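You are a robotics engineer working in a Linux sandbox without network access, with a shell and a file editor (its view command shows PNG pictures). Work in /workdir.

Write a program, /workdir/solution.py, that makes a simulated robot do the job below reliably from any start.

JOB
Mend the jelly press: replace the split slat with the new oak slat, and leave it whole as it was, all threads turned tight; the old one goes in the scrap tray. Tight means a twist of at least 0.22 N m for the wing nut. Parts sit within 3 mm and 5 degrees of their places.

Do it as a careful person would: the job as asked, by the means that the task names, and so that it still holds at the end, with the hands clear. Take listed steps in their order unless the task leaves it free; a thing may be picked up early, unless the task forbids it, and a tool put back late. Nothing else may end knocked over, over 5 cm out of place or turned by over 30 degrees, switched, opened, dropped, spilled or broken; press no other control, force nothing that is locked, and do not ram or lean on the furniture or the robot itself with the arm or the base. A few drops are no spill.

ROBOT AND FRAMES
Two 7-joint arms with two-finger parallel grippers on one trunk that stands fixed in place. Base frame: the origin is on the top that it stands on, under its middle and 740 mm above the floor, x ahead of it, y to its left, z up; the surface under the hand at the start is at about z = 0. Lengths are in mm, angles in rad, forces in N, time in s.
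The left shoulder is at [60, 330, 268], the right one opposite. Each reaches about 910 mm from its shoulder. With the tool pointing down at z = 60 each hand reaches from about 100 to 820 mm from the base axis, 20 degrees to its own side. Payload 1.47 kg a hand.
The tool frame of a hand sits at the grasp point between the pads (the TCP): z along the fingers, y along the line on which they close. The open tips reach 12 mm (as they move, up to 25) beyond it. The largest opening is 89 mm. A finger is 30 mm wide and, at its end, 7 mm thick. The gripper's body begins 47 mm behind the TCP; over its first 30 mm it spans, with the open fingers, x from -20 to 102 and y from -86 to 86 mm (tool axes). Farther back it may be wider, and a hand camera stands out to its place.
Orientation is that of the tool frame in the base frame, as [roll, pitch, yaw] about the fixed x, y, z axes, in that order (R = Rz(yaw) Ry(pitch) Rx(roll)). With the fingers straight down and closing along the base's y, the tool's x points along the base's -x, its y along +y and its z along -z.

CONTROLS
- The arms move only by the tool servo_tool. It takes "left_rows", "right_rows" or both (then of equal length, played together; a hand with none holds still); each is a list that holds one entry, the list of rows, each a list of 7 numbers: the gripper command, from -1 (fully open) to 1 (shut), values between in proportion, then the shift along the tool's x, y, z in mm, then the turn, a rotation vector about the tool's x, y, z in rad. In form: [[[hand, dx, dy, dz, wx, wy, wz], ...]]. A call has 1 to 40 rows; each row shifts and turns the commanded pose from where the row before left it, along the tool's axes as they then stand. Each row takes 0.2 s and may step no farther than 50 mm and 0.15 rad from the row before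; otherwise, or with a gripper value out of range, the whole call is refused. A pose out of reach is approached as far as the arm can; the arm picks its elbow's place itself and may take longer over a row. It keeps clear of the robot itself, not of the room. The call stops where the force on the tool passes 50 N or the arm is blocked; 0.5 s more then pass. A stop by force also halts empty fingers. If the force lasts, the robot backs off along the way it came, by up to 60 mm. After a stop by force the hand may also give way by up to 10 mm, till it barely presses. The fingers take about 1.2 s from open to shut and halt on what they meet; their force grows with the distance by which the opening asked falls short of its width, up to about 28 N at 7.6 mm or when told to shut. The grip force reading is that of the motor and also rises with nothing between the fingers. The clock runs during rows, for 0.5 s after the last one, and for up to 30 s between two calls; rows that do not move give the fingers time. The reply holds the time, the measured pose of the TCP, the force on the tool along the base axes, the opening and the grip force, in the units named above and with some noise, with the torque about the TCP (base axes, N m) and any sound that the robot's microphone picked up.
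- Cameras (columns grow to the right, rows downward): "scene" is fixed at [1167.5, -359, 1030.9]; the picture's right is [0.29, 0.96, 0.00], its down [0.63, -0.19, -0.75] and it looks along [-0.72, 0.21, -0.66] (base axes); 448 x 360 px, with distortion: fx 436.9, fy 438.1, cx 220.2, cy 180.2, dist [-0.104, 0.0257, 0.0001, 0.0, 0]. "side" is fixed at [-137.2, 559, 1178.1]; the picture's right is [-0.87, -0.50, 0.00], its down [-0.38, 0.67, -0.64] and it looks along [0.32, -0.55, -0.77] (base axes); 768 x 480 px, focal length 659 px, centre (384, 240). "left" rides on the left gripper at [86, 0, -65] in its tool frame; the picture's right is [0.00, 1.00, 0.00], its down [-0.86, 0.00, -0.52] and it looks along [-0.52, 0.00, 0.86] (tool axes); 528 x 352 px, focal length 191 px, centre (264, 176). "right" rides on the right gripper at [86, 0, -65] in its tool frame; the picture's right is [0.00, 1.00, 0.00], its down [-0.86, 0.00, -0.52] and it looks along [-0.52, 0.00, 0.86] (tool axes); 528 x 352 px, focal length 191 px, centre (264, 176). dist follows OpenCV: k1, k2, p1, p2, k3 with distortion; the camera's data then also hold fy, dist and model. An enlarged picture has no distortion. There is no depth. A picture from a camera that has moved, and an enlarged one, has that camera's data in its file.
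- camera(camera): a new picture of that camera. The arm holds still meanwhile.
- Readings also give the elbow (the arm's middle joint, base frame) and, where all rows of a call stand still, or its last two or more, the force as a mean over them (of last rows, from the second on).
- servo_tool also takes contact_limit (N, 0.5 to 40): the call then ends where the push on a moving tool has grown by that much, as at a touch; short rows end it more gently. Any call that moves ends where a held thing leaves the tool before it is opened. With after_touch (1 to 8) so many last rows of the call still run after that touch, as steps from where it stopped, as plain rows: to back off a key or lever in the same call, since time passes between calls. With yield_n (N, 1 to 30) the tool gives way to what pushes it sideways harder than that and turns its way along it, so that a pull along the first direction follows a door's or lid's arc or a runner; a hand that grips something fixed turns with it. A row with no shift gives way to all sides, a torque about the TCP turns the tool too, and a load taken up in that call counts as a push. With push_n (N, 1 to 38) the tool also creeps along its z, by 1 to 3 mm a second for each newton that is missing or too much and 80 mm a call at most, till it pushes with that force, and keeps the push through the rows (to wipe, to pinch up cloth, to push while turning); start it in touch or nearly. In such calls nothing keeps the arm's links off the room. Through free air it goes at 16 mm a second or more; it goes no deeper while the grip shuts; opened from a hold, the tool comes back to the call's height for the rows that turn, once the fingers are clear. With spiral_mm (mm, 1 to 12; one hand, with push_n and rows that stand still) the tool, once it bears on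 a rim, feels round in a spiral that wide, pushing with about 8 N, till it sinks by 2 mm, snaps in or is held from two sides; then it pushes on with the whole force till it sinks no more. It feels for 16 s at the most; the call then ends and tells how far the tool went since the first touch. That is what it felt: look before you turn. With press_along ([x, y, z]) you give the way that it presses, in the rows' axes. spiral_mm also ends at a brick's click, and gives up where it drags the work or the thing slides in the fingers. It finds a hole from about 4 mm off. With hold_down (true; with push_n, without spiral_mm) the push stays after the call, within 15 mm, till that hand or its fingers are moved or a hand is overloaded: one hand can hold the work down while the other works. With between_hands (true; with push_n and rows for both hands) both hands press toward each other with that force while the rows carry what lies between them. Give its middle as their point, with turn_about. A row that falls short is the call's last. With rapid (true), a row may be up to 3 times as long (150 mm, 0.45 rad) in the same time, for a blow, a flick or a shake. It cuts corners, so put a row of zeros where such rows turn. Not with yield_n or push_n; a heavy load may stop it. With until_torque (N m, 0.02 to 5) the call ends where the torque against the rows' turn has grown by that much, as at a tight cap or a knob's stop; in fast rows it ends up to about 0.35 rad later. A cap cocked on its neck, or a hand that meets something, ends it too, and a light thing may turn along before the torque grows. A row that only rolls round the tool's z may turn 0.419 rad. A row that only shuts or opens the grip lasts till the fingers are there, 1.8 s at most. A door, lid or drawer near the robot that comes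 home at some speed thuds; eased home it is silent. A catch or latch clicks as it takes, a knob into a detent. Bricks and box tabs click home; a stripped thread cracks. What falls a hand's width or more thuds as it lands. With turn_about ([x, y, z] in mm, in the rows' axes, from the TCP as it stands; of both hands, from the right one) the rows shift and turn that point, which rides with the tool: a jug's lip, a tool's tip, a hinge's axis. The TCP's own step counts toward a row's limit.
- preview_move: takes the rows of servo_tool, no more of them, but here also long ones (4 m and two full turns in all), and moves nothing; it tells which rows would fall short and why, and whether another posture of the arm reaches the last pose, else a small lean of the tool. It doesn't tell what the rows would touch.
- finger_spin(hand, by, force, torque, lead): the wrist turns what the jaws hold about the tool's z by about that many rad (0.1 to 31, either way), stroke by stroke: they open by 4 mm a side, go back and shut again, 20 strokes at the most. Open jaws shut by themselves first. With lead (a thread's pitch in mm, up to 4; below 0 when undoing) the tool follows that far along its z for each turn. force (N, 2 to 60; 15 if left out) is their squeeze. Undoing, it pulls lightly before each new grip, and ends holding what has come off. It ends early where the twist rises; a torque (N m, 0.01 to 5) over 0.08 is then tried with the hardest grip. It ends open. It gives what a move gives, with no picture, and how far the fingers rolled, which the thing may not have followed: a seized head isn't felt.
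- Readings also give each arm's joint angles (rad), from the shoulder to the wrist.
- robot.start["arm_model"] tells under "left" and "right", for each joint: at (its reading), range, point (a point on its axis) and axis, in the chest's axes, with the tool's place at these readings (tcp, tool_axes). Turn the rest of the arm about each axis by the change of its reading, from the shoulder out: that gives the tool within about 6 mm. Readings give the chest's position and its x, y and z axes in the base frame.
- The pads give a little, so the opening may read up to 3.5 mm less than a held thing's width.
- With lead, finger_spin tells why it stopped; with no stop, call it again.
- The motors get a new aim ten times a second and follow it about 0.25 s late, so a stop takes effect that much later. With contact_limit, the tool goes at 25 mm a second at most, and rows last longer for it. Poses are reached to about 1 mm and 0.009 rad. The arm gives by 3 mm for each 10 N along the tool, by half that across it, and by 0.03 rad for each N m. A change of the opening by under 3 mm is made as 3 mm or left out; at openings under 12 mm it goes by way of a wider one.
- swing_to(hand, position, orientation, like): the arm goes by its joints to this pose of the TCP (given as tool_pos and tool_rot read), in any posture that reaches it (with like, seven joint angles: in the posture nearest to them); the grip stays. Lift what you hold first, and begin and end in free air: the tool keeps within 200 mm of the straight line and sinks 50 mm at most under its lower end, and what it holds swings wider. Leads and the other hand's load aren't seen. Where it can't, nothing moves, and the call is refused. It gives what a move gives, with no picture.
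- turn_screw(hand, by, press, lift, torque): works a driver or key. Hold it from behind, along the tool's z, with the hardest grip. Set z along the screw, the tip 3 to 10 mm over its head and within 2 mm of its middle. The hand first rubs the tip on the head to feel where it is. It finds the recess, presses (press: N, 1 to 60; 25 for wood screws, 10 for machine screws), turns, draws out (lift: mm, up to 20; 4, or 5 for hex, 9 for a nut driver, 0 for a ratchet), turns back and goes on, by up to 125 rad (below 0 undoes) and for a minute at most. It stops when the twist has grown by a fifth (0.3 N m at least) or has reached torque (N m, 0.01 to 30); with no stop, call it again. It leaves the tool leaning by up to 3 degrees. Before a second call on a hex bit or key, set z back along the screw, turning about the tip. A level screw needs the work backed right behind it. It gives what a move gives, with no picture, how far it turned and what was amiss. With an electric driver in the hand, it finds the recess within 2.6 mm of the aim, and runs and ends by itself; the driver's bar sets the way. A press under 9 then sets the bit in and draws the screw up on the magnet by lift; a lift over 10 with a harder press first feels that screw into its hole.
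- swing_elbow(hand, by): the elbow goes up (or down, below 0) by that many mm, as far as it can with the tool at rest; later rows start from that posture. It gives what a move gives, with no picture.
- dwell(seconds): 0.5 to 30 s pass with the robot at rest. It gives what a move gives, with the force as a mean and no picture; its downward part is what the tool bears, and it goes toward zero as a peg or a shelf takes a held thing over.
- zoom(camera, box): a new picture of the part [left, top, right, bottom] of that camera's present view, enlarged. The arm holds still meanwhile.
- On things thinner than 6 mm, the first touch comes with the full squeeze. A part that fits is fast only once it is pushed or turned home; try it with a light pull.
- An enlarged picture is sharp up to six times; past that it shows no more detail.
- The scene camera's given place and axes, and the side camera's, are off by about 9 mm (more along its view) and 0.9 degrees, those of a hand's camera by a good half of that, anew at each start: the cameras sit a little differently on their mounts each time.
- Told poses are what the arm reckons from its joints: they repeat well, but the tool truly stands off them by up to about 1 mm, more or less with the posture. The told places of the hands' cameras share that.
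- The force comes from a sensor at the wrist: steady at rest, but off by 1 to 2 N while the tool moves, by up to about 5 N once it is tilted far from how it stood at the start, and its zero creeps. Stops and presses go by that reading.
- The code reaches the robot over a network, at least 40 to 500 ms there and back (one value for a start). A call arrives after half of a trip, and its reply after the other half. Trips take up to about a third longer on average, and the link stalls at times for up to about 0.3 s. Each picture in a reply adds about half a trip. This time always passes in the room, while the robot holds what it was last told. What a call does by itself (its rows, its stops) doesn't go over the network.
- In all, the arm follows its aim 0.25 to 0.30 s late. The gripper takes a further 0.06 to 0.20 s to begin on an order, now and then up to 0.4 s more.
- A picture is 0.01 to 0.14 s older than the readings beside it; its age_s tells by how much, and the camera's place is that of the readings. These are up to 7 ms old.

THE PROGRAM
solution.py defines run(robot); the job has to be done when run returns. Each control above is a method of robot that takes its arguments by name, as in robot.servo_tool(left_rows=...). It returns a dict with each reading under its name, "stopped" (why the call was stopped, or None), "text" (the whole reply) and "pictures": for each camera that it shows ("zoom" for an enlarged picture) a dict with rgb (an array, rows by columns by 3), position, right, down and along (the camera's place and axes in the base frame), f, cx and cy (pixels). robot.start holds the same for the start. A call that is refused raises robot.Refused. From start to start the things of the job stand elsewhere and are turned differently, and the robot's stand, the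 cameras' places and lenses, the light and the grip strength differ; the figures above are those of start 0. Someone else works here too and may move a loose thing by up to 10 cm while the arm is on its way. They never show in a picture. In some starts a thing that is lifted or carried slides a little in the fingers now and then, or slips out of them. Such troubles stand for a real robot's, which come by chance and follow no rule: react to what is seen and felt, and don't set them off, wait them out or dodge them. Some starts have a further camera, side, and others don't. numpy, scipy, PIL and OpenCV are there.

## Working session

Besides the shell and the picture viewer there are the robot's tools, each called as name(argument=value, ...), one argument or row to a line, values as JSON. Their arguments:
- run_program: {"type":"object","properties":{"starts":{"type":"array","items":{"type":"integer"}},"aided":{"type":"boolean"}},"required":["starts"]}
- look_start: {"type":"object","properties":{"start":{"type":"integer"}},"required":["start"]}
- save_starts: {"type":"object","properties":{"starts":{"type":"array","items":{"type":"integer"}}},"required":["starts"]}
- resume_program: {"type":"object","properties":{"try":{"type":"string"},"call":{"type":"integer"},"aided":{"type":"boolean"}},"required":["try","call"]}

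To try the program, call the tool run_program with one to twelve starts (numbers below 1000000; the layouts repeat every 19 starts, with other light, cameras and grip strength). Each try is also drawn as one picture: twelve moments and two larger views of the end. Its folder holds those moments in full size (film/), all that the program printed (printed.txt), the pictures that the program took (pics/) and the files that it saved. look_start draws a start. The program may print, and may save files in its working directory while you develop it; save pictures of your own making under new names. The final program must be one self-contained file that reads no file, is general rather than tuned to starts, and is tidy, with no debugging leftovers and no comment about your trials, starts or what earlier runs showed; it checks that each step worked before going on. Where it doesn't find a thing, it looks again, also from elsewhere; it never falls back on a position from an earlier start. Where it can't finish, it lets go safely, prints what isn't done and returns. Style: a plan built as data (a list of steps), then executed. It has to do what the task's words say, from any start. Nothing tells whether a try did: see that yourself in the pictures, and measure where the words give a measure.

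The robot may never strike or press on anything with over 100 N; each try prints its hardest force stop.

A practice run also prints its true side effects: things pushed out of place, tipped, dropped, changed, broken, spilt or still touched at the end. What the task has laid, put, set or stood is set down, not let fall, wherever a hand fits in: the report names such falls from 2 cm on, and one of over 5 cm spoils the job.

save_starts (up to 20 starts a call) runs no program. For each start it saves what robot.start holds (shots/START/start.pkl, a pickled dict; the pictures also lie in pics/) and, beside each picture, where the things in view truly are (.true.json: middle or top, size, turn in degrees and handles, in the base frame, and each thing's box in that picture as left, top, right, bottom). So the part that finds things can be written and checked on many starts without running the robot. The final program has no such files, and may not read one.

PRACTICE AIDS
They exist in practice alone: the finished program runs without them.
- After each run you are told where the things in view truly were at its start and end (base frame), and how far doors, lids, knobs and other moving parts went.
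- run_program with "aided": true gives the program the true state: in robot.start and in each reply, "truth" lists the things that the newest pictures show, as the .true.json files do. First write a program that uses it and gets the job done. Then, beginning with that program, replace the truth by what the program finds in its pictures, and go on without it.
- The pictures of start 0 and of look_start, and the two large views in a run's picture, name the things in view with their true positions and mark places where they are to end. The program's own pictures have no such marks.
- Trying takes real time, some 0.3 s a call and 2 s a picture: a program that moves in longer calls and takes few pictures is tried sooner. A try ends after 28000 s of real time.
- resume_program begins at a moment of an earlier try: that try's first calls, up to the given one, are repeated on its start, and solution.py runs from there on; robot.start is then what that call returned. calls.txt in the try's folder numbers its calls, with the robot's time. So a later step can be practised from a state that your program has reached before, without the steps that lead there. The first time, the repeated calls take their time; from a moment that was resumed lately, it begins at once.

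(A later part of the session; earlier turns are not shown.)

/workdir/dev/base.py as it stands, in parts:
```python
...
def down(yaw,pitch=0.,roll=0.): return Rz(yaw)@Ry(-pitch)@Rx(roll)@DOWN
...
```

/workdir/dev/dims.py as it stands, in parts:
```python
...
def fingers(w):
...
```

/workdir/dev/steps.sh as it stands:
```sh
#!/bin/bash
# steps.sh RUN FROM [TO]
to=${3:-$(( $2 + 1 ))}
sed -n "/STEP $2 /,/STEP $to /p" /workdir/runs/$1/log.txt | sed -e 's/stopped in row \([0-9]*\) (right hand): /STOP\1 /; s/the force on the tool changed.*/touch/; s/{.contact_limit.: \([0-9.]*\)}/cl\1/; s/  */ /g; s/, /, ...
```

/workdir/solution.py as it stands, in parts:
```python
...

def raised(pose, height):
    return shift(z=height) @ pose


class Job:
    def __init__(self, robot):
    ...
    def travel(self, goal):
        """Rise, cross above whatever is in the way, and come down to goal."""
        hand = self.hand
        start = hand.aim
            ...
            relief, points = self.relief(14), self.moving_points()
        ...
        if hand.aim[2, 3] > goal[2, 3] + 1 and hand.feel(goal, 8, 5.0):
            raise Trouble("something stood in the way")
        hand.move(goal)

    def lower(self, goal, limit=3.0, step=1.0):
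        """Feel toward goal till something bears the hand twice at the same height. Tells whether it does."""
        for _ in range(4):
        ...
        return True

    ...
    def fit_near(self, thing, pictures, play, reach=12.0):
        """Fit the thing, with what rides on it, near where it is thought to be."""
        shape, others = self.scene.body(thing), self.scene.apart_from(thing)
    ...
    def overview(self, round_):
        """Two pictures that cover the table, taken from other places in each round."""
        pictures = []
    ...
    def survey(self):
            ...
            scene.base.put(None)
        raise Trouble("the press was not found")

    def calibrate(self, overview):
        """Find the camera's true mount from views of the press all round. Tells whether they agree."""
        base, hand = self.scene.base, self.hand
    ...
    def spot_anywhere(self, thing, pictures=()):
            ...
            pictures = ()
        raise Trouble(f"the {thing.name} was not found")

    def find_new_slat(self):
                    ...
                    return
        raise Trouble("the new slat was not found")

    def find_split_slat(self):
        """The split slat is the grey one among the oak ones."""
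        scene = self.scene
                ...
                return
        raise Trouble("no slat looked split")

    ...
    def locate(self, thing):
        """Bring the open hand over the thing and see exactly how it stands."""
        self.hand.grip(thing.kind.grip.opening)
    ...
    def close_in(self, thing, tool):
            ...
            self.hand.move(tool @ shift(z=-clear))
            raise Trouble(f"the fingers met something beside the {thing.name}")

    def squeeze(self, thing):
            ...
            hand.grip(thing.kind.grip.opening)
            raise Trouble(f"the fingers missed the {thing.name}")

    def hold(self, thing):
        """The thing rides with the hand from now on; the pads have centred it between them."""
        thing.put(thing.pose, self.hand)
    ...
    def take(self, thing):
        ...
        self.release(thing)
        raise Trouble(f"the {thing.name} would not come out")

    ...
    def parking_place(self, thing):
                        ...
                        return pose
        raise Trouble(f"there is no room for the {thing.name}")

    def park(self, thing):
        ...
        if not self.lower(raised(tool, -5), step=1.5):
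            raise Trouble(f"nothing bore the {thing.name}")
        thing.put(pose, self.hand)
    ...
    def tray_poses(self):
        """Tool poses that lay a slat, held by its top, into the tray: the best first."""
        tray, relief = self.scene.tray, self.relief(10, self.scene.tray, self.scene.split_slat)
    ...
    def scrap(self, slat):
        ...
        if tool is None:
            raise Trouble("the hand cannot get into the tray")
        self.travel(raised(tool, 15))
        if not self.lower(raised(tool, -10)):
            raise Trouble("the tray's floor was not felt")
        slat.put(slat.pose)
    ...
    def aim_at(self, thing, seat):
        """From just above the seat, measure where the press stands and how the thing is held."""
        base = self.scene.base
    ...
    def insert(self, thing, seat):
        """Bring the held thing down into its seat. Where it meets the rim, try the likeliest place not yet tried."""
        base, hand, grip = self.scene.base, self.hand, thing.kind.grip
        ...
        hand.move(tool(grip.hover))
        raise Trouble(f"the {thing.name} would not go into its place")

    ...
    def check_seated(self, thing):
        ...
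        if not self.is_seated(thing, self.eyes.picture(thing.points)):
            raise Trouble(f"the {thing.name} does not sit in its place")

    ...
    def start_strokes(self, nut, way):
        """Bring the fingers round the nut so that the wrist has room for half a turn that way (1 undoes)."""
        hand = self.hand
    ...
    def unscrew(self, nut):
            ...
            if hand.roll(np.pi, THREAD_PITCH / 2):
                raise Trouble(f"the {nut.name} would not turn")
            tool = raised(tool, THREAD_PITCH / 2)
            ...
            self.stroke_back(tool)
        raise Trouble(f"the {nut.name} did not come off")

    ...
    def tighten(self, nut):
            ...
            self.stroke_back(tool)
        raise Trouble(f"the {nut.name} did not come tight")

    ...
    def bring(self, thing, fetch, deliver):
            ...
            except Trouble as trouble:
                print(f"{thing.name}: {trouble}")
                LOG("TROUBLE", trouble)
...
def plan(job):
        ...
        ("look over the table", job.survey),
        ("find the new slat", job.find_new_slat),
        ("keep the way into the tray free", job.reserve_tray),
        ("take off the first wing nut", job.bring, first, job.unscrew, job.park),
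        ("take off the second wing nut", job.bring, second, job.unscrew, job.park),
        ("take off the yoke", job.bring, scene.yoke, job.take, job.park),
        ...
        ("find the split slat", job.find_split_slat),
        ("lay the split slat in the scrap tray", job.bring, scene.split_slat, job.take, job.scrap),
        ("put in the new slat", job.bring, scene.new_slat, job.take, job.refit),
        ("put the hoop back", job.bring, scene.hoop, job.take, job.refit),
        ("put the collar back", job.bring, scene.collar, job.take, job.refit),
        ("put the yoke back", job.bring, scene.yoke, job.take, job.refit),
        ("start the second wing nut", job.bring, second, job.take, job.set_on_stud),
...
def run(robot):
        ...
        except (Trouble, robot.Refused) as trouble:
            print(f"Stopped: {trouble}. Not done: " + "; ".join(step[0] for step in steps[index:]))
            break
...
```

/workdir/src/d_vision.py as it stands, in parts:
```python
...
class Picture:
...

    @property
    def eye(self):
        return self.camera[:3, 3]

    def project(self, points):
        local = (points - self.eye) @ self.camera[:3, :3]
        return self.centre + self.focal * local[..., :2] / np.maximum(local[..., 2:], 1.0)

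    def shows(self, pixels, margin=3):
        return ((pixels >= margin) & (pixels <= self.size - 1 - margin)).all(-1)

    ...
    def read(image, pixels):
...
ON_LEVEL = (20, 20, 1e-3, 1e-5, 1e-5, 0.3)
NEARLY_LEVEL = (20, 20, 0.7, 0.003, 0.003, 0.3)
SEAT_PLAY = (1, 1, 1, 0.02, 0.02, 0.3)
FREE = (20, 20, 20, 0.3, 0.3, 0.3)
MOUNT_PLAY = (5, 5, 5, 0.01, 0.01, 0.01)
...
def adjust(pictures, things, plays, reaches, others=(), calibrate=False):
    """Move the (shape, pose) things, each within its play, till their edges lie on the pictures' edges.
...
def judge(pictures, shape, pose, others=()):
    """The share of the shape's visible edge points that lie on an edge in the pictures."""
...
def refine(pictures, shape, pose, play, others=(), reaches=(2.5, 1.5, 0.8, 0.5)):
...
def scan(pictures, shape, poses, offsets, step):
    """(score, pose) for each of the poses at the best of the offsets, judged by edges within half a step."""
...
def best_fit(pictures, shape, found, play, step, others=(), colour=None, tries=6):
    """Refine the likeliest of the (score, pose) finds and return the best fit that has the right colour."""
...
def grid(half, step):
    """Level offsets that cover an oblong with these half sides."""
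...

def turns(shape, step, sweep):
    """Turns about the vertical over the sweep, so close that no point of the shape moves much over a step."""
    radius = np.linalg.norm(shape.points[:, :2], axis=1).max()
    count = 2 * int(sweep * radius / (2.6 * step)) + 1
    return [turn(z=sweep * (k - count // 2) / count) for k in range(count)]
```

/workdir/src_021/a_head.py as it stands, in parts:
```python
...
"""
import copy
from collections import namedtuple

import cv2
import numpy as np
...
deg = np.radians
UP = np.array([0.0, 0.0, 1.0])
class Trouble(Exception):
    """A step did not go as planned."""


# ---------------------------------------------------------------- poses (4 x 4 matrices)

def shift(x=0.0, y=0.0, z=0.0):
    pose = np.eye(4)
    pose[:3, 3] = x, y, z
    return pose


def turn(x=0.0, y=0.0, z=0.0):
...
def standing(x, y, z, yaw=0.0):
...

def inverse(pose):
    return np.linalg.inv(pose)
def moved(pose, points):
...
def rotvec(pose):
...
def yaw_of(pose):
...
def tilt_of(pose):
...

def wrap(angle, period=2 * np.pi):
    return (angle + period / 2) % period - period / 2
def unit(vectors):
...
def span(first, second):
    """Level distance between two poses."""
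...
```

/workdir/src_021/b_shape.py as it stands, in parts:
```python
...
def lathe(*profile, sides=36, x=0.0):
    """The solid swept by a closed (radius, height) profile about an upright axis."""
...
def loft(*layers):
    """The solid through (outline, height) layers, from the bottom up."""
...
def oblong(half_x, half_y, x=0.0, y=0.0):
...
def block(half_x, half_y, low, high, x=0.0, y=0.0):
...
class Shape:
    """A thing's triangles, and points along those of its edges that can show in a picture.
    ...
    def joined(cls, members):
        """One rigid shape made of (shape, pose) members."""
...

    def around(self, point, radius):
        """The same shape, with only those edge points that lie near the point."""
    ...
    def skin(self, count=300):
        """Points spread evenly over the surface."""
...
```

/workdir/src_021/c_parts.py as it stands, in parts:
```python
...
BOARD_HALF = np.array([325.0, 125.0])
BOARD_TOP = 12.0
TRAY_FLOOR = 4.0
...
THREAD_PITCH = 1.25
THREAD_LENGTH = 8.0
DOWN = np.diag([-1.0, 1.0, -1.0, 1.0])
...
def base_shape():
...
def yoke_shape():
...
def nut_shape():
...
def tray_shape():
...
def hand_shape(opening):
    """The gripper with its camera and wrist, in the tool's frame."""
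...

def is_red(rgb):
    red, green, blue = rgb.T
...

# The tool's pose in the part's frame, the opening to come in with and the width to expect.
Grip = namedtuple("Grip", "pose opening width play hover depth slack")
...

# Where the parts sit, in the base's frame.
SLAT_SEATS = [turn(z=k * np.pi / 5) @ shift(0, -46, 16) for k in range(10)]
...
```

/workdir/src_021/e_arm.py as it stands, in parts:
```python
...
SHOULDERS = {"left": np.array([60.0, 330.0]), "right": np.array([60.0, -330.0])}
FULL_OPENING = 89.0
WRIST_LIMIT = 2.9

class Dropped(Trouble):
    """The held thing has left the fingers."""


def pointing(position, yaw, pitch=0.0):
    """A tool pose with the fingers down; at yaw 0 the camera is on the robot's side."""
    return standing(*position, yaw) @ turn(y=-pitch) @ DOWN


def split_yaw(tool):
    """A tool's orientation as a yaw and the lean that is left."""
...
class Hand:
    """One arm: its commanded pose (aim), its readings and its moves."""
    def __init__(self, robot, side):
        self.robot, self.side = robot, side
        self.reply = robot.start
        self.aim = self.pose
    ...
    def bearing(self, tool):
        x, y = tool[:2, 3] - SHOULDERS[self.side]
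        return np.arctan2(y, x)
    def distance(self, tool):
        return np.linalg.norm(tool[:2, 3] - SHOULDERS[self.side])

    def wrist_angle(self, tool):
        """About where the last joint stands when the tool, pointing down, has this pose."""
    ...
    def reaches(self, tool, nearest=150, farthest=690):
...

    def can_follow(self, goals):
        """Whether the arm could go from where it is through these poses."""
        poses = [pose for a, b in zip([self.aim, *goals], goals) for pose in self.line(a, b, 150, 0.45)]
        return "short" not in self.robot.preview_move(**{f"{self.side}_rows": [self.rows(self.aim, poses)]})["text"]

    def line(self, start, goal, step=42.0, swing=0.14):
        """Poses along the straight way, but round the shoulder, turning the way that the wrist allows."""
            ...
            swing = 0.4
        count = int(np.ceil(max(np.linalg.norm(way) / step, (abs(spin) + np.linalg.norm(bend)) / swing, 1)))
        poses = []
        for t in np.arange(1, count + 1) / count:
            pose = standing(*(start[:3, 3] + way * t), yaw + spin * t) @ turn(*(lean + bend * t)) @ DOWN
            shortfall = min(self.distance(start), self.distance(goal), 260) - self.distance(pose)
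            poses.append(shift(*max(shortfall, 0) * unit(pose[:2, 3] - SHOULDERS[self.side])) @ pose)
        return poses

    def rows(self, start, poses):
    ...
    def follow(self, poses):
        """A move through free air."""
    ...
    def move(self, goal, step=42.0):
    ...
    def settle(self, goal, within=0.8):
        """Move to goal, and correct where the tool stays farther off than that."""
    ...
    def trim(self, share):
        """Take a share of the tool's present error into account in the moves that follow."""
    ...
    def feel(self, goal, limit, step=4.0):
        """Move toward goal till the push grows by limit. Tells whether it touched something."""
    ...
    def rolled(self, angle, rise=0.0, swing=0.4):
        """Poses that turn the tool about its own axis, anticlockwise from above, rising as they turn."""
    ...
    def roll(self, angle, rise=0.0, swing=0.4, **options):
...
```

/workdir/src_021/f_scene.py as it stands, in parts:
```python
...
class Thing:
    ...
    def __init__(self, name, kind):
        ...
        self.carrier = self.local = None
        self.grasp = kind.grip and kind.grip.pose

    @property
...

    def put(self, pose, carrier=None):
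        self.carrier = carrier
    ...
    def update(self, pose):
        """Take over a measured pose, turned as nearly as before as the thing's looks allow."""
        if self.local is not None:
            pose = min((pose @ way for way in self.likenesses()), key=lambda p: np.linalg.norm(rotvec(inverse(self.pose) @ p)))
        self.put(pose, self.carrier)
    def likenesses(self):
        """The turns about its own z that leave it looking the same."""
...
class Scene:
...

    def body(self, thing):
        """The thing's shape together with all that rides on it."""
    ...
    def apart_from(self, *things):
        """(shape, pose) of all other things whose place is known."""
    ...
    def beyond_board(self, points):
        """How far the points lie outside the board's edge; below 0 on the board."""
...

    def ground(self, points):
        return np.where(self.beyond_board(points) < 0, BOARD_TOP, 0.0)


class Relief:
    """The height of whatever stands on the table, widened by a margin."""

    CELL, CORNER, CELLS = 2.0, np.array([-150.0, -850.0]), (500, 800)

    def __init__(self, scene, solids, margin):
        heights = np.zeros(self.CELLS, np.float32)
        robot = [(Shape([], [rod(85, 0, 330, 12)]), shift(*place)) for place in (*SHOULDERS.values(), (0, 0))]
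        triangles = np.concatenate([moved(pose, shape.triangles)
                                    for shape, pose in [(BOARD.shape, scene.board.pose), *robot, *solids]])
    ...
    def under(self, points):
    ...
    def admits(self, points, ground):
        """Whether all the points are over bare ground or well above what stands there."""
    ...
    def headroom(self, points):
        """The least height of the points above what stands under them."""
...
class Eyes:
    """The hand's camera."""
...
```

View /workdir/pics/a.png

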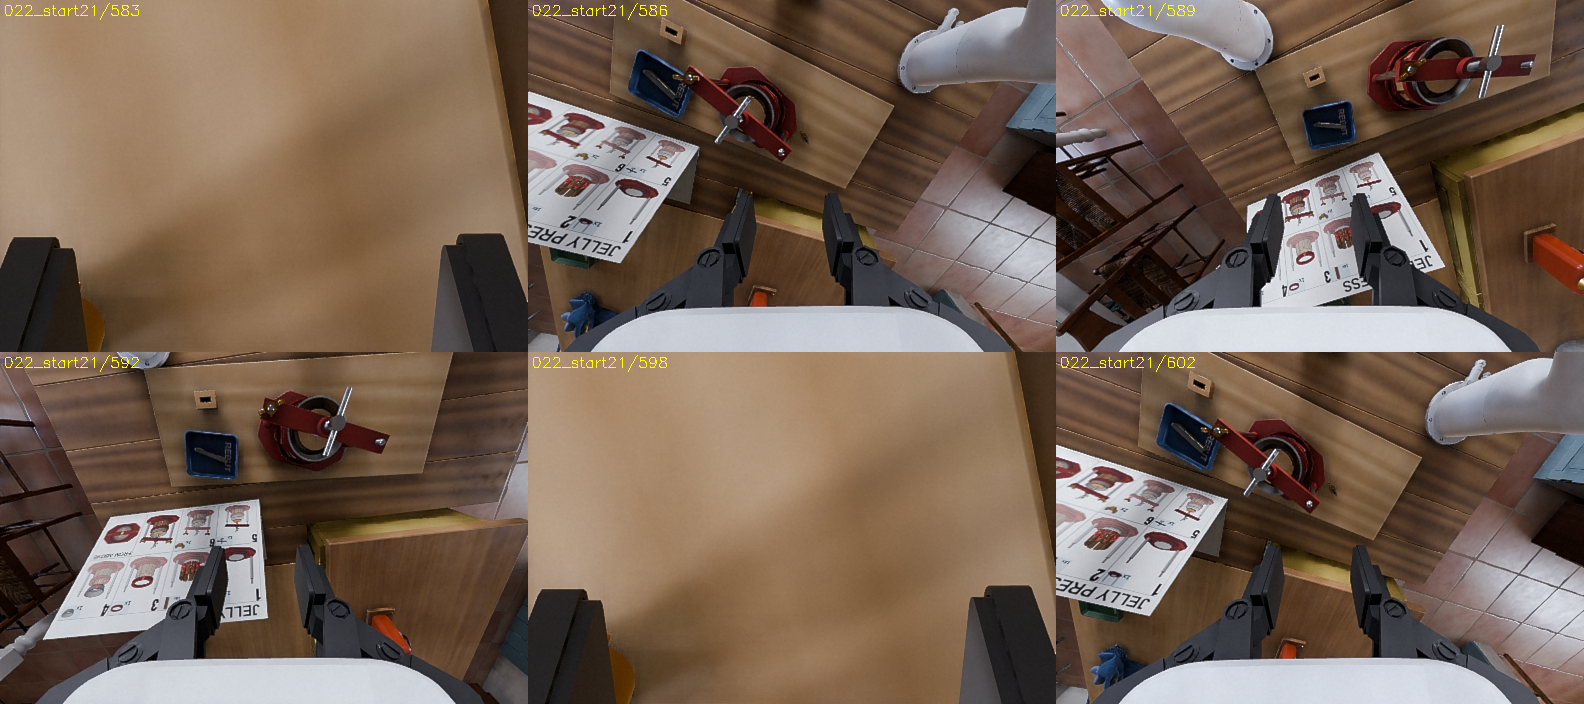

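```bash
cd /workdir && W=130 dev/steps.sh 022_start21 5 8 | awk 'NR>0' | grep -vE "cl3|cl5" | cut -c1-110
```

```text
 236 === STEP 5 take off the yoke
 237 t417 n19 g-0.03 [288.7 -9.1 291.8] J7 -1.85 F [-0.2,-0.5,-0.2] Tz 0.01 w 46.1 
 238 t418 n1 g-0.03 [288.7 -9.4 291.8] J7 -1.85 F [-0.1,-0.6,-0.2] Tz 0.01 w 46.1 
 239 FIT fit_near yoke 0.73 445 [288.05 -9.83 125.34] y-111.65 t0.10 d [-0.78 -0.57 0.34] 0.1s
 240 t419 n1 g-0.03 [288.3 -10. 271.9] J7 -1.85 F [-0.4,-0.5,-0.2] Tz 0.01 w 46.1 
 242 t423 n1 g1.00 [288.7 -10.1 251.8] J7 -1.85 F [-0.5,0.4,0.0] Tz 0.02 w 18.0 
 243 t425 n7 g1.00 [288.5 -10.6 279.4] J7 -1.85 F [0.0,-0.4,-5.1] Tz 0.0 w 18.0 cl15 
 244 t427 n8 g1.00 [205.6 111.7 177.5] J7 -1.51 F [-0.4,-0.2,-6.0] Tz 0.01 w 18.0 
 245 t429 n4 g1.00 [206.3 112.1 157. ] J7 -1.50 F [-0.4,-0.5,-5.4] Tz 0.01 w 18.0 cl8 
 246 t430 n1 g1.00 [206.3 112.1 157.1] J7 -1.50 F [-0.3,-0.3,-5.4] Tz 0.01 w 18.0 
 249 t436 n1 g0.46 [205.4 112. 139.2] J7 -1.48 F [0.0,-0.2,-0.1] Tz 0.01 w 23.6 
 250 t437 n1 g-0.03 [205.4 111.9 138.9] J7 -1.48 F [0.0,-0.4,-0.3] Tz 0.01 w 45.6 
 251 t439 n4 g-0.03 [205.6 111.3 169.2] J7 -1.50 F [-0.1,-0.2,-0.4] Tz 0.0 w 45.6 
 251 TRUE press yoke (206.0,113.0,70.0) -111.0 0
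 251 === STEP 6 take off the collar
 252 t440 n1 g0.42 [205.7 111.3 168.9] J7 -1.50 F [-0.2,-0.2,-0.1] Tz 0.0 w 25.7 
 253 t444 n15 g0.42 [243.4 8.1 191. ] J7 -0.01 F [-0.3,-0.1,-0.1] Tz 0.01 w 25.7 
 254 t445 n1 g0.42 [243.6 8.4 191.2] J7 -0.01 F [-0.2,-0.2,-0.2] Tz 0.02 w 25.7 
 255 FIT fit_near collar 0.88 310 [288.5 -10.32 106.25] y-111.50 t0.03 d [-0.34 -1.08 0.25] 0.1s
 256 t446 n1 g0.42 [237.8 9. 170.4] J7 0.03 F [-0.4,-0.2,-0.3] Tz 0.02 w 25.7 
 257 t447 n1 g0.42 [239. 9.2 170.4] J7 0.02 F [-0.3,-0.5,-0.4] Tz 0.02 w 25.7 
 259 t451 n1 g1.00 [243.5 7.4 145.3] J7 0.06 F [0.1,0.1,1.4] Tz 0.04 w 5.3 
 260 t453 n7 g1.00 [243.4 7.3 172.6] J7 0.01 F [-0.5,-0.3,-1.1] Tz 0.02 w 5.3 cl15 
 261 t458 n20 g1.00 [316.8 190.6 89.4] J7 -1.51 F [0.0,0.2,-0.9] Tz 0.01 w 5.3 
 262 t460 n5 g1.00 [316.4 190.9 69.6] J7 -1.50 F [-0.3,0.2,-1.0] Tz -0.01 w 5.3 cl8 
 263 t461 n1 g1.00 [316.5 191. 70. ] J7 -1.50 F [-0.4,0.0,-1.1] Tz 0.0 w 5.3 
 266 t468 n1 g0.75 [317. 190.4 51.6] J7 -1.49 F [-0.2,0.0,-0.1] Tz 0.01 w 10.9 
 267 t469 n1 g0.42 [317.1 190.4 51.7] J7 -1.49 F [-0.1,-0.1,0.1] Tz 0.01 w 26.0 
 268 t470 n4 g0.42 [315. 184.4 80.3] J7 -1.51 F [-0.2,0.5,-0.4] Tz 0.0 w 26.0 
 268 TRUE cage hoop (288.0,-10.0,105.0) -111.0 0
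 268 TRUE filling collar (334.0,236.0,30.0) -22.0 0
 268 === STEP 7 take off the hoop
 269 t472 n1 g0.15 [315.1 184.5 80.4] J7 -1.52 F [-0.2,0.0,-0.3] Tz 0.01 w 38.1 
 270 t476 n18 g0.15 [244.4 8.2 223.4] J7 -0.22 F [-0.1,-0.2,0.0] Tz 0.01 w 38.1 
 271 t479 n12 g0.15 [244.7 8.1 163.1] J7 -0.20 F [-0.1,-0.4,-0.1] Tz 0.0 w 38.1 cl8 
 272 t480 n1 g0.15 [244.9 8.2 163.5] J7 -0.20 F [0.1,0.1,-0.1] Tz 0.0 w 38.1 
 273 FIT fit_near hoop 0.91 188 [288.12 -10.45 96.13] y-111.50 t0.03 d [-0.73 -1.21 0.13] 0.1s
 274 t481 n1 g0.15 [243.7 6.9 143.3] J7 -0.19 F [0.2,-0.1,-0.3] Tz 0.01 w 38.1 
 276 t485 n1 g1.00 [243.8 6.7 126.7] J7 -0.18 F [-0.1,-0.1,0.3] Tz 0.03 w 19.2 
 277 t487 n7 g1.00 [244. 7.4 155. ] J7 -0.20 F [-0.1,-0.3,-2.5] Tz 0.01 w 19.2 cl15 
 278 t493 n19 g1.00 [ 304.2 -421.2 71.6] J7 -1.12 F [0.1,0.0,-2.3] Tz 0.01 w 19.2 
 279 t495 n5 g1.00 [ 303.5 -422.4 51.7] J7 -1.12 F [0.1,0.0,-2.2] Tz 0.02 w 19.2 cl8 
 280 t496 n1 g1.00 [ 303.4 -422.4 51.6] J7 -1.12 F [-0.1,0.1,-1.9] Tz 0.02 w 19.2 
 283 t502 n1 g0.43 [ 304.1 -423.2 34.4] J7 -1.14 F [-0.3,0.1,-0.3] Tz 0.01 w 24.8 
 284 t503 n1 g0.15 [ 304. -423.1 34.3] J7 -1.14 F [-0.2,0.0,-0.2] Tz 0.0 w 37.6 
 285 t505 n3 g0.15 [ 304.1 -422.4 64.1] J7 -1.12 F [-0.1,-0.1,-0.7] Tz 0.01 w 37.6 
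 285 TRUE cage hoop (349.0,-440.0,9.0) -112.0 0
 285 TRUE wing nut (312.0,123.0,23.0) 55.0 0
 285 === STEP 8 find the split slat
```

```bash
cd /workdir && python - <<'E'
def edit(p,*pairs):
    s=open(p).read()
    for a,b in pairs:
        assert a in s,(p,a)
        s=s.replace(a,b,1)
    open(p,'w').write(s)

s=open('src/c_parts.py').read()
head=s[:s.index("# The tool's pose in the part's frame")]
tail=s[s.index("# Where the parts sit"):]
mid='''# looks: in how many turns about its z it looks the same (0 for all).
# rests: the ways it may come to lie, as tilts about its x after a turn about its z, in degrees.
# grips: the usual one comes first.
Kind = namedtuple("Kind", "shape colour looks rests grips fitting", defaults=[[(0, 0)], (), None])
# The tool's pose in the part's frame, the opening to come in with, the width to expect,
# and the degrees by which the tool may lean about its closing line.
Grip = namedtuple("Grip", "pose opening width leans")
# How far it may be off in the fingers; the height over its seat to aim from; the depth and slack of the seat.
Fitting = namedtuple("Fitting", "play hover depth slack")


def from_above(height, yaw=0.0):
    return standing(0, 0, height, deg(yaw)) @ DOWN


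SLAT_SHAPE = Shape([loft((oblong(11, 4), 0), (oblong(11, 4), 76), (oblong(9.2, 2.2), 80))], spacing=2)
HOOP_SHAPE = Shape([lathe((54, 0), (57, 0), (57, 17), (40, 17), (40, 12), (51, 12))], spacing=4)
COLLAR_SHAPE = Shape([lathe((36, 0), (39, 0), (39, 7), (45, 7), (45, 10), (52, 35), (49, 35), (42, 10), (36, 10))],
                     spacing=4)
RING_RESTS = [(0, 0), (12, 0), (25, 0), (40, 0)]

BOARD = Kind(Shape([block(*BOARD_HALF, 0, BOARD_TOP)], spacing=8), is_oak, 2)
BASE = Kind(base_shape(), is_red, 2)
TRAY = Kind(tray_shape(), is_blue, 2)
HOLDER = Kind(Shape([block(22, 15.8, 0, 16)], spacing=2), is_oak, 2)
SLAT = Kind(SLAT_SHAPE, is_oak, 2, [(0, 0), (90, 0), (90, 90), (72, 0), (108, 0)],
            [Grip(from_above(87), 20, 8, (0, 20, 45)), Grip(from_above(80, 90), 36, 22, (0, 20, 45))],
            Fitting((0.5, 0.5, 5, 0.003, 0.003, 0.01), 90, 20, 0.45))
SPLIT_SLAT = SLAT._replace(colour=is_grey)
NUT = Kind(nut_shape(), is_brass, 2, [(0, 0), (90, 20), (90, -20), (107, 0)],
           [Grip(from_above(28), 32, 16.7, (0, 10, 20)),
            *(Grip(from_above(29, yaw), 50, 37.3, (0, 20, 35)) for yaw in (90, 70, 110))],
           Fitting((0.05, 0.05, 5, 0.01, 0.01, 0.3), 30, 6, 1.0))
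YOKE = Kind(yoke_shape(), is_red, 2, [(0, 0), (20, 90), (39, 90), (86, 0)],
            [Grip(from_above(126, 90), 46, 18, (0, 20, 45))],
            Fitting((3, 3, 5, 0.03, 0.03, 0.3), 42, 26, 1.2))
HOOP = Kind(HOOP_SHAPE, is_red, 0, RING_RESTS,
            [Grip(shift(y=-47.2) @ from_above(30), 38, 19, (0,))],
            Fitting((3, 3, 5, 0.05, 0.05, 1e-6), 32, 12, 1.5))
COLLAR = Kind(COLLAR_SHAPE, is_grey, 0, RING_RESTS,
              [Grip(shift(0, -48.5, 38.5) @ turn(x=deg(11)) @ DOWN, 26, 5.3, (0,))],
              Fitting((3, 3, 5, 0.05, 0.05, 1e-6), 28, 7, 1.2))

'''
open('src/c_parts.py','w').write(head+mid+tail)

edit('src/c_parts.py',('''def is_red(rgb):''','''@functools.lru_cache
def hand_points(opening):
    """The gripper's corners, and points all over it."""
    shape = hand_shape(opening)
    return np.vstack([np.unique(shape.triangles.reshape(-1, 3), axis=0), shape.skin(1200)])


def is_red(rgb):'''))
edit('src/a_head.py',("import copy\n","import copy\nimport functools\nimport itertools\n"),
('''def inverse(pose):''','''def raised(pose, height):
    return shift(z=height) @ pose


def inverse(pose):'''),
('''def wrap(angle''','''def angle_between(first, second):
    return np.linalg.norm(rotvec(inverse(first) @ second))


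def wrap(angle'''))
edit('src/b_shape.py',('''    def around(self''','''    @property
    def middle(self):
        return (self.points.min(0) + self.points.max(0)) / 2

    def resting(self, tilt, spin):
        """The pose in which it is spun and then tilted by these degrees, and lies over the origin."""
        pose = turn(x=deg(tilt)) @ turn(z=deg(spin)) @ shift(*-self.middle)
        return raised(pose, -moved(pose, self.triangles)[..., 2].min())

    def around(self'''))
edit('src/d_vision.py',('''def turns(shape, step, sweep):
    """Turns about the vertical over the sweep, so close that no point of the shape moves much over a step."""
    radius = np.linalg.norm(shape.points[:, :2], axis=1).max()
''','''def turns(points, step, sweep):
    """Turns about the vertical over the sweep, so close that none of the points moves much over a step."""
    radius = np.linalg.norm(points[:, :2], axis=1).max()
'''),
("SEAT_PLAY = (1, 1, 1, 0.02, 0.02, 0.3)\n","IN_SEAT = (1, 1, 1, 0.02, 0.02, 0.3)\n"),
)
edit('src/e_arm.py',('''        count = int(np.ceil(max(np.linalg.norm(way) / step, (abs(spin) + np.linalg.norm(bend)) / swing, 1)))
        poses = []
        for t in np.arange(1, count + 1) / count:
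            pose = standing(*(start[:3, 3] + way * t), yaw + spin * t) @ turn(*(lean + bend * t)) @ DOWN
            shortfall = min(self.distance(start), self.distance(goal), 260) - self.distance(pose)
            poses.append(shift(*max(shortfall, 0) * unit(pose[:2, 3] - SHOULDERS[self.side])) @ pose)
        return poses
''','''
        def between(t):
            pose = standing(*(start[:3, 3] + way * t), yaw + spin * t) @ turn(*(lean + bend * t)) @ DOWN
            shortfall = min(self.distance(start), self.distance(goal), 260) - self.distance(pose)
            return shift(*max(shortfall, 0) * unit(pose[:2, 3] - self.shoulder)) @ pose

        speed = 20 * np.linalg.norm(np.diff([between(t)[:3, 3] for t in np.linspace(0, 1, 21)], axis=0), axis=1).max()
        count = int(np.ceil(max(speed / step - 1e-6, (abs(spin) + np.linalg.norm(bend)) / swing, 1)))
        return [between(t) for t in np.arange(1, count + 1) / count]

    def path(self, corners, step=42.0, swing=0.14):
        return [pose for a, b in zip([self.aim, *corners], corners) for pose in self.line(a, b, step, swing)]
'''),
('''        self.robot, self.side = robot, side
''','''        self.robot, self.side, self.shoulder = robot, side, SHOULDERS[side]
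'''),
("x, y = tool[:2, 3] - SHOULDERS[self.side]","x, y = tool[:2, 3] - self.shoulder"),
("np.linalg.norm(tool[:2, 3] - SHOULDERS[self.side])","np.linalg.norm(tool[:2, 3] - self.shoulder)"),
('''    def can_follow(self, goals):
        """Whether the arm could go from where it is through these poses."""
        poses = [pose for a, b in zip([self.aim, *goals], goals) for pose in self.line(a, b, 150, 0.45)]
        return "short" not in self.robot.preview_move(**{f"{self.side}_rows": [self.rows(self.aim, poses)]})["text"]
''','''    def vantage(self, point, height, wrist):
        """A tool pose over the point, or as near to that as the arm gets with ease, with the last joint at wrist."""
        offset = np.array([np.clip(point[0], 220 + 0.3 * max(point[1], 0), 430), point[1]]) - self.shoulder
        distance = np.clip(np.linalg.norm(offset), 230, np.sqrt(665 ** 2 - (height - 40) ** 2))
        over = shift(*(self.shoulder + unit(offset) * distance), height)
        return pointing(over[:3, 3], self.bearing(over) - wrist - np.pi)

    def can_follow(self, corners):
        """Whether the arm could go from where it is through these poses."""
        rows = self.rows(self.aim, self.path(corners, 150, 0.45))
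        return len(rows) <= 40 and "short" not in self.robot.preview_move(**{f"{self.side}_rows": [rows]})["text"]
'''),
('''def pointing(position, yaw, pitch=0.0):
    """A tool pose with the fingers down; at yaw 0 the camera is on the robot's side."""
    return standing(*position, yaw) @ turn(y=-pitch) @ DOWN
''','''def pointing(position, yaw):
    """A tool pose with the fingers down; at yaw 0 the camera is on the robot's side."""
    return standing(*position, yaw) @ DOWN
'''))
edit('src/f_scene.py',('''        self.grasp = kind.grip and kind.grip.pose
''','''        self.grip, self.askew = kind.grips[0] if kind.grips else None, False
'''),
('''    def put(self, pose''','''    @property
    def middle(self):
        return moved(self.pose, self.kind.shape.middle)

    def put(self, pose'''),
("key=lambda p: np.linalg.norm(rotvec(inverse(self.pose) @ p)))","key=lambda p: angle_between(self.pose, p))"),
('''    def body(self, thing):''','''    @property
    def loose(self):
        """The things that stand by themselves, apart from the press."""
        return [thing for thing in self.things[1:] if thing.carrier is None and thing.local is not None]

    def body(self, thing):'''),
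('''    def ground(self, points):
        return np.where(self.beyond_board(points) < 0, BOARD_TOP, 0.0)
''','''    def ground(self, points):
        return np.where(self.beyond_board(points) < 0, BOARD_TOP, 0.0)

    def grounded(self, pose):
        """The upright pose on the ground under this one."""
        return standing(*pose[:2, 3], self.ground(pose[:3, 3]), yaw_of(pose))

    def seat_of(self, thing):
        return self.base.pose @ self.seats[thing]

    def in_tray(self, thing):
        return bool(np.all(np.abs(moved(inverse(self.tray.pose), thing.middle)) < (54, 44, 26)))
'''))
E
cat > src/g_job.py <<'E'
# ---------------------------------------------------------------- the job

GOOD_FIT = 0.45
TRIES = 6
TIGHT = 0.42
PAD = 16.0
STROKE_OPENING = 46.0


class Job:
    def __init__(self, robot):
        self.robot = robot
        self.hand, self.idle_hand = Hand(robot, "right"), Hand(robot, "left")
        self.eyes = Eyes(robot, self.hand)
        self.scene = Scene()
        self.reserved = np.empty((0, 3))

    @property
    def held(self):
        return next((thing for thing in self.scene.things if thing.carrier is self.hand), None)

    # ------------------------------------------------------------ getting about

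    def relief(self, margin, *without):
        return Relief(self.scene, self.scene.apart_from(self.hand, *without), margin)

    def route(self, goal):
        """The corners of a way up, across and down toward goal that keeps above the press and all loose things."""
        hand, start = self.hand, self.hand.aim
        relief, points = self.relief(14), hand_points(round(hand.width))
        if self.held:
            points = np.vstack([points, moved(self.held.local, self.held.kind.shape.skin())])
        tallest = max((thing.points[:, 2].max() for thing in self.scene.loose), default=100)

        def safe_height(pose):
            there = moved(pose, points)
            return pose[2, 3] + 20 - min(relief.headroom(there), there[:, 2].min() - tallest)

        level = max(start[2, 3], goal[2, 3], *map(safe_height, hand.line(start, goal, 10)))
        brink = np.clip(tallest + 15 - moved(goal, points)[:, 2].min(), 20, None)
        return [raised(start, level - start[2, 3]), raised(goal, level - goal[2, 3]),
                raised(goal, min(level - goal[2, 3], brink))]

    def cross(self, goal):
        """Go to a safe height over goal."""
        self.hand.follow(self.hand.path(self.route(goal)[:2]))

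    def travel(self, goal):
        """Go to goal from above, feeling the last part of the way down."""
        hand = self.hand
        if span(hand.aim, goal) > 8 or angle_between(hand.aim, goal) > 0.1:
            hand.follow(hand.path(self.route(goal)))
        if hand.aim[2, 3] <= goal[2, 3] + 1:
            hand.move(goal)
        elif hand.feel(goal, 8, 5.0):
            raise Trouble("something stood in the way")

    def can_travel(self, *poses):
        return self.hand.can_follow([*self.route(poses[0])[:2], *poses])

    def lower(self, goal, limit=3.0, step=1.0):
        """Feel toward goal till something bears the hand twice at the same height. Tells whether it does."""
        for _ in range(4):
            height = self.hand.pose[2, 3]
            if not self.hand.feel(goal, limit, step):
                return False
            if height - self.hand.pose[2, 3] < 1.0:
                break
        return True

    def withdraw(self):
        hand = self.hand
        hand.play(hand.line(hand.aim, raised(hand.aim, max(0, 330 - hand.aim[2, 3]))))

    # ------------------------------------------------------------ finding things

    def look_at(self, points, wrist, height=300):
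        """A picture of the points from above."""
        self.cross(self.hand.vantage(points.mean(0), height, wrist))
        return self.eyes.picture(points, 20)

    def fit_near(self, thing, pictures, play, reach=12.0):
        """Fit the thing, with what rides on it, near where it is thought to be."""
        shape, others, kind = self.scene.body(thing), self.scene.apart_from(thing), thing.kind
        play = play if kind.looks else (*play[:5], 1e-6)
        fit = best_fit(pictures, shape, [(0, thing.pose)], play, 2.0, others, kind.colour)
        if fit.share < 0.62:
            step, pivot = max(reach / 6, 1.0), shift(*thing.middle)
            ways = turns(moved(inverse(pivot) @ thing.pose, shape.points), step, 1.0 if kind.looks else 0)
            found = scan(pictures, shape, [pivot @ way @ inverse(pivot) @ thing.pose for way in ways],
                         grid(reach, step), step)
            fit = max(fit, best_fit(pictures, shape, found, play, step, others, kind.colour, 3), key=lambda f: f.share)
        return fit

    def spot(self, thing, pictures):
        """Update the thing's pose if the pictures show it about where it was. Tells whether they do."""
        grounded = self.scene.grounded(thing.pose)
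        if thing in self.scene.loose and tilt_of(thing.pose) < 0.05 and abs(grounded[2, 3] - thing.pose[2, 3]) < 2.5:
            thing.put(grounded)
        fit = self.fit_near(thing, pictures, NEARLY_LEVEL)
        if fit.share >= GOOD_FIT:
            thing.update(fit.pose)
        return fit.share >= GOOD_FIT

    def candidates(self, thing, shape, pictures, places, step, rests=((0, 0),)):
        """(score, pose) for the shape lying on the ground within 70 mm of the places."""
        scene, found = self.scene, []
        twins = [other.middle[:2] for other in scene.things if other is not thing and other.local is not None
                 and other.kind.shape is thing.kind.shape]
        for place in places:
            origin = np.r_[place[:2], scene.ground(place)]
            spots = origin + grid(70, step)
            spots[:, 2] = scene.ground(spots)
            for twin in twins:
                spots = spots[np.linalg.norm(spots[:, :2] - twin, axis=1) > 18]
            seen = [picture.read(picture.rgb, picture.project(spots + 10 * UP)[None])[0] for picture in pictures]
            if np.count_nonzero(thing.kind.colour(np.concatenate(seen))) <= 3:
                continue
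            for tilt, spin in rests:
                rest = shape.resting(tilt, spin)
                ways = turns(moved(rest, shape.points), step, 2 * np.pi if tilt else np.pi * bool(thing.kind.looks))
                found += scan(pictures, shape, [shift(*origin) @ way @ rest for way in ways], spots - origin, step)
        return found

    def search(self, thing, pictures, places, step, shape=None):
        """The best fit of the thing standing upright near the places."""
        shape = shape or self.scene.body(thing)
        found = self.candidates(thing, shape, pictures, places, step)
        return best_fit(pictures, shape, found, ON_LEVEL, step, self.scene.apart_from(thing), thing.kind.colour)

    def search_fallen(self, thing, pictures, places):
        """The best fit of a part that may lie any way near the places, or may have come down on its seat."""
        scene, kind = self.scene, thing.kind
        step = 2.5 if kind is NUT else 3.5
        found = self.candidates(thing, kind.shape, pictures, places, step, kind.rests)
        if thing in scene.seats:
            offsets = np.vstack([grid(14, step) + height * UP for height in np.arange(0, 40, 4)])
            ways = turns(kind.shape.points, step, np.pi if kind is NUT else 0)
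            found += scan(pictures, kind.shape, [scene.seat_of(thing) @ way for way in ways], offsets, step)
        return best_fit(pictures, kind.shape, found, FREE, step, scene.apart_from(thing), kind.colour, 14)

    def find(self, thing, everywhere=True):
        """Look for the thing where it was, then round about, then all over the table. Tells whether it was found."""
        scene, last = self.scene, thing.middle
        areas = sorted(moved(scene.board.pose, grid(BOARD_HALF + 50, 250)), key=lambda area: np.linalg.norm(area - last))
        for round_, area in enumerate([last, last, *areas * everywhere]):
            wrists = (-1.6, 1.5) if round_ == 1 else (0.0, 2.6 * np.sign(self.hand.wrist))
            places = np.r_[area[:2], 15] + grid(60, 60)[[0, 2, 6, 8]]
            corners = places[:, None] + grid(70, 70)
            if round_ == 0 and self.spot(thing, [self.look_at(thing.points, 0.0)]):
                return True
            pictures = [self.look_at(corners.reshape(-1, 3), wrist) for wrist in wrists]
            if thing.kind.grips:
                fit = self.search_fallen(thing, pictures, places)
            else:
                fit = self.search(thing, pictures, places, 3 if thing is scene.holder else 6)
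            if fit.share > GOOD_FIT + 0.05 * bool(thing.kind.grips) and fit.count > 80:
                seated = thing in scene.seats and span(fit.pose, scene.seat_of(thing)) < 3 and tilt_of(fit.pose) < 0.1
                thing.put(thing.pose, scene.base if seated else None)
                thing.update(fit.pose)
                return True
        return False

    def require(self, thing):
        if not self.find(thing):
            raise Lost(f"the {thing.name} was not found")

    def review(self, thing):
        """After a mishap, see anew where everything is."""
        for needed in (self.scene.base, thing):
            if needed is not self.held:
                self.require(needed)
        for other in self.scene.loose:
            if other is not thing:
                self.find(other, everywhere=False)

    def overview(self, round_):
        """Two pictures that cover the table, taken from other places in each round."""
        pictures = []
        for place in ([(300, 80), (300, -260)], [(380, -120), (300, 200)], [(240, -60), (380, -380)])[round_]:
            self.withdraw()
            self.hand.move(self.hand.vantage(place, 430, (-2.4, 2.4, 0.0)[round_]))
            pictures.append(self.eyes.picture())
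        return pictures

    def survey(self):
        """Find the board and the press, and calibrate the camera on the press."""
        scene = self.scene
        self.idle_hand.move(pointing((260, 520, 450), 0))
        self.hand.grip(FULL_OPENING)
        for round_ in range(3):
            pictures = self.overview(round_)
            ways = [standing(320, -30, 0, -np.pi / 2) @ way for way in turns(BOARD.shape.points, 12, np.pi / 2)]
            found = scan(pictures, BOARD.shape, ways, grid((150, 220), 12), 12)
            board = best_fit(pictures, BOARD.shape, found, ON_LEVEL, 12)
            scene.board.put(board.pose)
            press = self.search(scene.base, pictures, moved(board.pose, grid(BOARD_HALF - 20, 130)), 10)
            if min(board.share, press.share) > 0.25:
                scene.base.put(standing(*press.pose[:3, 3], wrap(yaw_of(press.pose) + np.pi / 2, np.pi) - np.pi / 2))
                if self.calibrate(pictures):
                    scene.board.put(refine(pictures, BOARD.shape, board.pose, ON_LEVEL, scene.apart_from(),
                                           (16, 10, 6, 3, 2, 1)).pose)
                    return
            scene.base.put(None)
        raise Trouble("the press was not found")

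    def calibrate(self, overview):
        """Find the camera's true mount from views of the press all round. Tells whether they agree."""
        base = self.scene.base
        press, pictures, fits = self.scene.body(base), [], []
        for wrist in (-2.35, -0.8, 0.8, 2.35):
            picture = self.look_at(moved(base.pose, press.points), wrist, 320)
            found = scan([picture], press, [base.pose @ way for way in turns(press.points, 3, 0.25)], grid(30, 3), 3)
            pictures.append(picture)
            fits.append(best_fit([picture], press, found, (20, 20, 8, 1e-5, 1e-5, 0.3), 3, tries=2).pose)
        # Each view puts the press off by the camera's shift, as that camera is turned.
        slopes = np.vstack([*(np.c_[np.eye(3), -picture.camera[:3, :3]] for picture in pictures), [0, 0, 1, 0, 0, 0]])
        solution = np.linalg.lstsq(slopes, np.r_[np.ravel([pose[:3, 3] for pose in fits]), BOARD_TOP], rcond=None)[0]
        for picture in pictures + overview:
            picture.camera = picture.told @ self.eyes.mount @ shift(*solution[3:])
        guess = standing(*solution[:3], np.median([yaw_of(pose) for pose in fits]))
        (pose,), mount = adjust(pictures + overview, [(press, guess)], [(20, 20, 1e-3, 0.005, 0.005, 0.3)],
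                                (3, 2, 1.5, 1, 0.7, 0.5), calibrate=True)
        agree = min(judge([picture], press, pose).share for picture in pictures) > GOOD_FIT
        if agree:
            self.eyes.mount = mount
            base.put(pose)
        return agree

    def find_tray(self):
        scene = self.scene
        for round_ in (1, 0, 2):
            fit = self.search(scene.tray, self.overview(round_), moved(scene.board.pose, grid(BOARD_HALF + 110, 130)), 8)
            if fit.share > GOOD_FIT:
                return scene.tray.put(fit.pose)
        raise Trouble("the scrap tray was not found")

    def find_new_slat(self):
        """The new slat stands in a holder somewhere on the board."""
        scene = self.scene
        both = Shape.joined([(SLAT_SHAPE, np.eye(4)), (HOLDER.shape, np.eye(4))])
        for wrist, along in itertools.product((2.2, -1.9, 0.8, -0.6), (170, -170)):
            places = moved(scene.board.pose, grid((130, 70), 130) + [along, 0, 0])
            picture = self.look_at(np.concatenate([places + offset for offset in grid(50, 50)]), wrist, 330)
            fit = self.search(scene.new_slat, [picture], places, 3, both)
            if fit.share > 0.52 and fit.count > 100:
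                scene.new_slat.put(fit.pose)
                return scene.holder.put(fit.pose)
        raise Trouble("the new slat was not found")

    def find_split_slat(self):
        """The split slat is the grey one among the oak ones."""
        scene = self.scene
        for wrist in (-2.0, 1.0, -0.5, 2.5):
            picture = self.look_at(np.concatenate([slat.points for slat in scene.slats]), wrist, 290)
            if not self.spot(scene.base, [picture]):
                self.require(scene.base)
                continue
            colours = [picture.colours(SLAT_SHAPE, slat.pose, scene.apart_from(slat)) for slat in scene.slats]
            warmth = [np.median((rgb[:, 0] + 5) / (rgb[:, 2] + 5)) if len(rgb) else np.inf for rgb in colours]
            greyest, second = np.argsort(warmth)[:2]
            if warmth[greyest] < 0.85 * warmth[second]:
                slat = scene.slats.pop(greyest)
                scene.things.remove(slat)
                scene.seats[scene.new_slat] = scene.seats[scene.split_slat] = scene.seats.pop(slat)
                return scene.split_slat.put(slat.pose, scene.base)
        raise Trouble("no slat looked split")

    # ------------------------------------------------------------ taking things

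    def best_way(self, thing, pose, grasp):
        """The least turn that leaves the thing, at pose in the press, looking the same and gives the hand room."""
        relief, points = self.relief(4, thing), hand_points(thing.grip.opening)

        def cost(way):
            tool = pose @ way @ grasp
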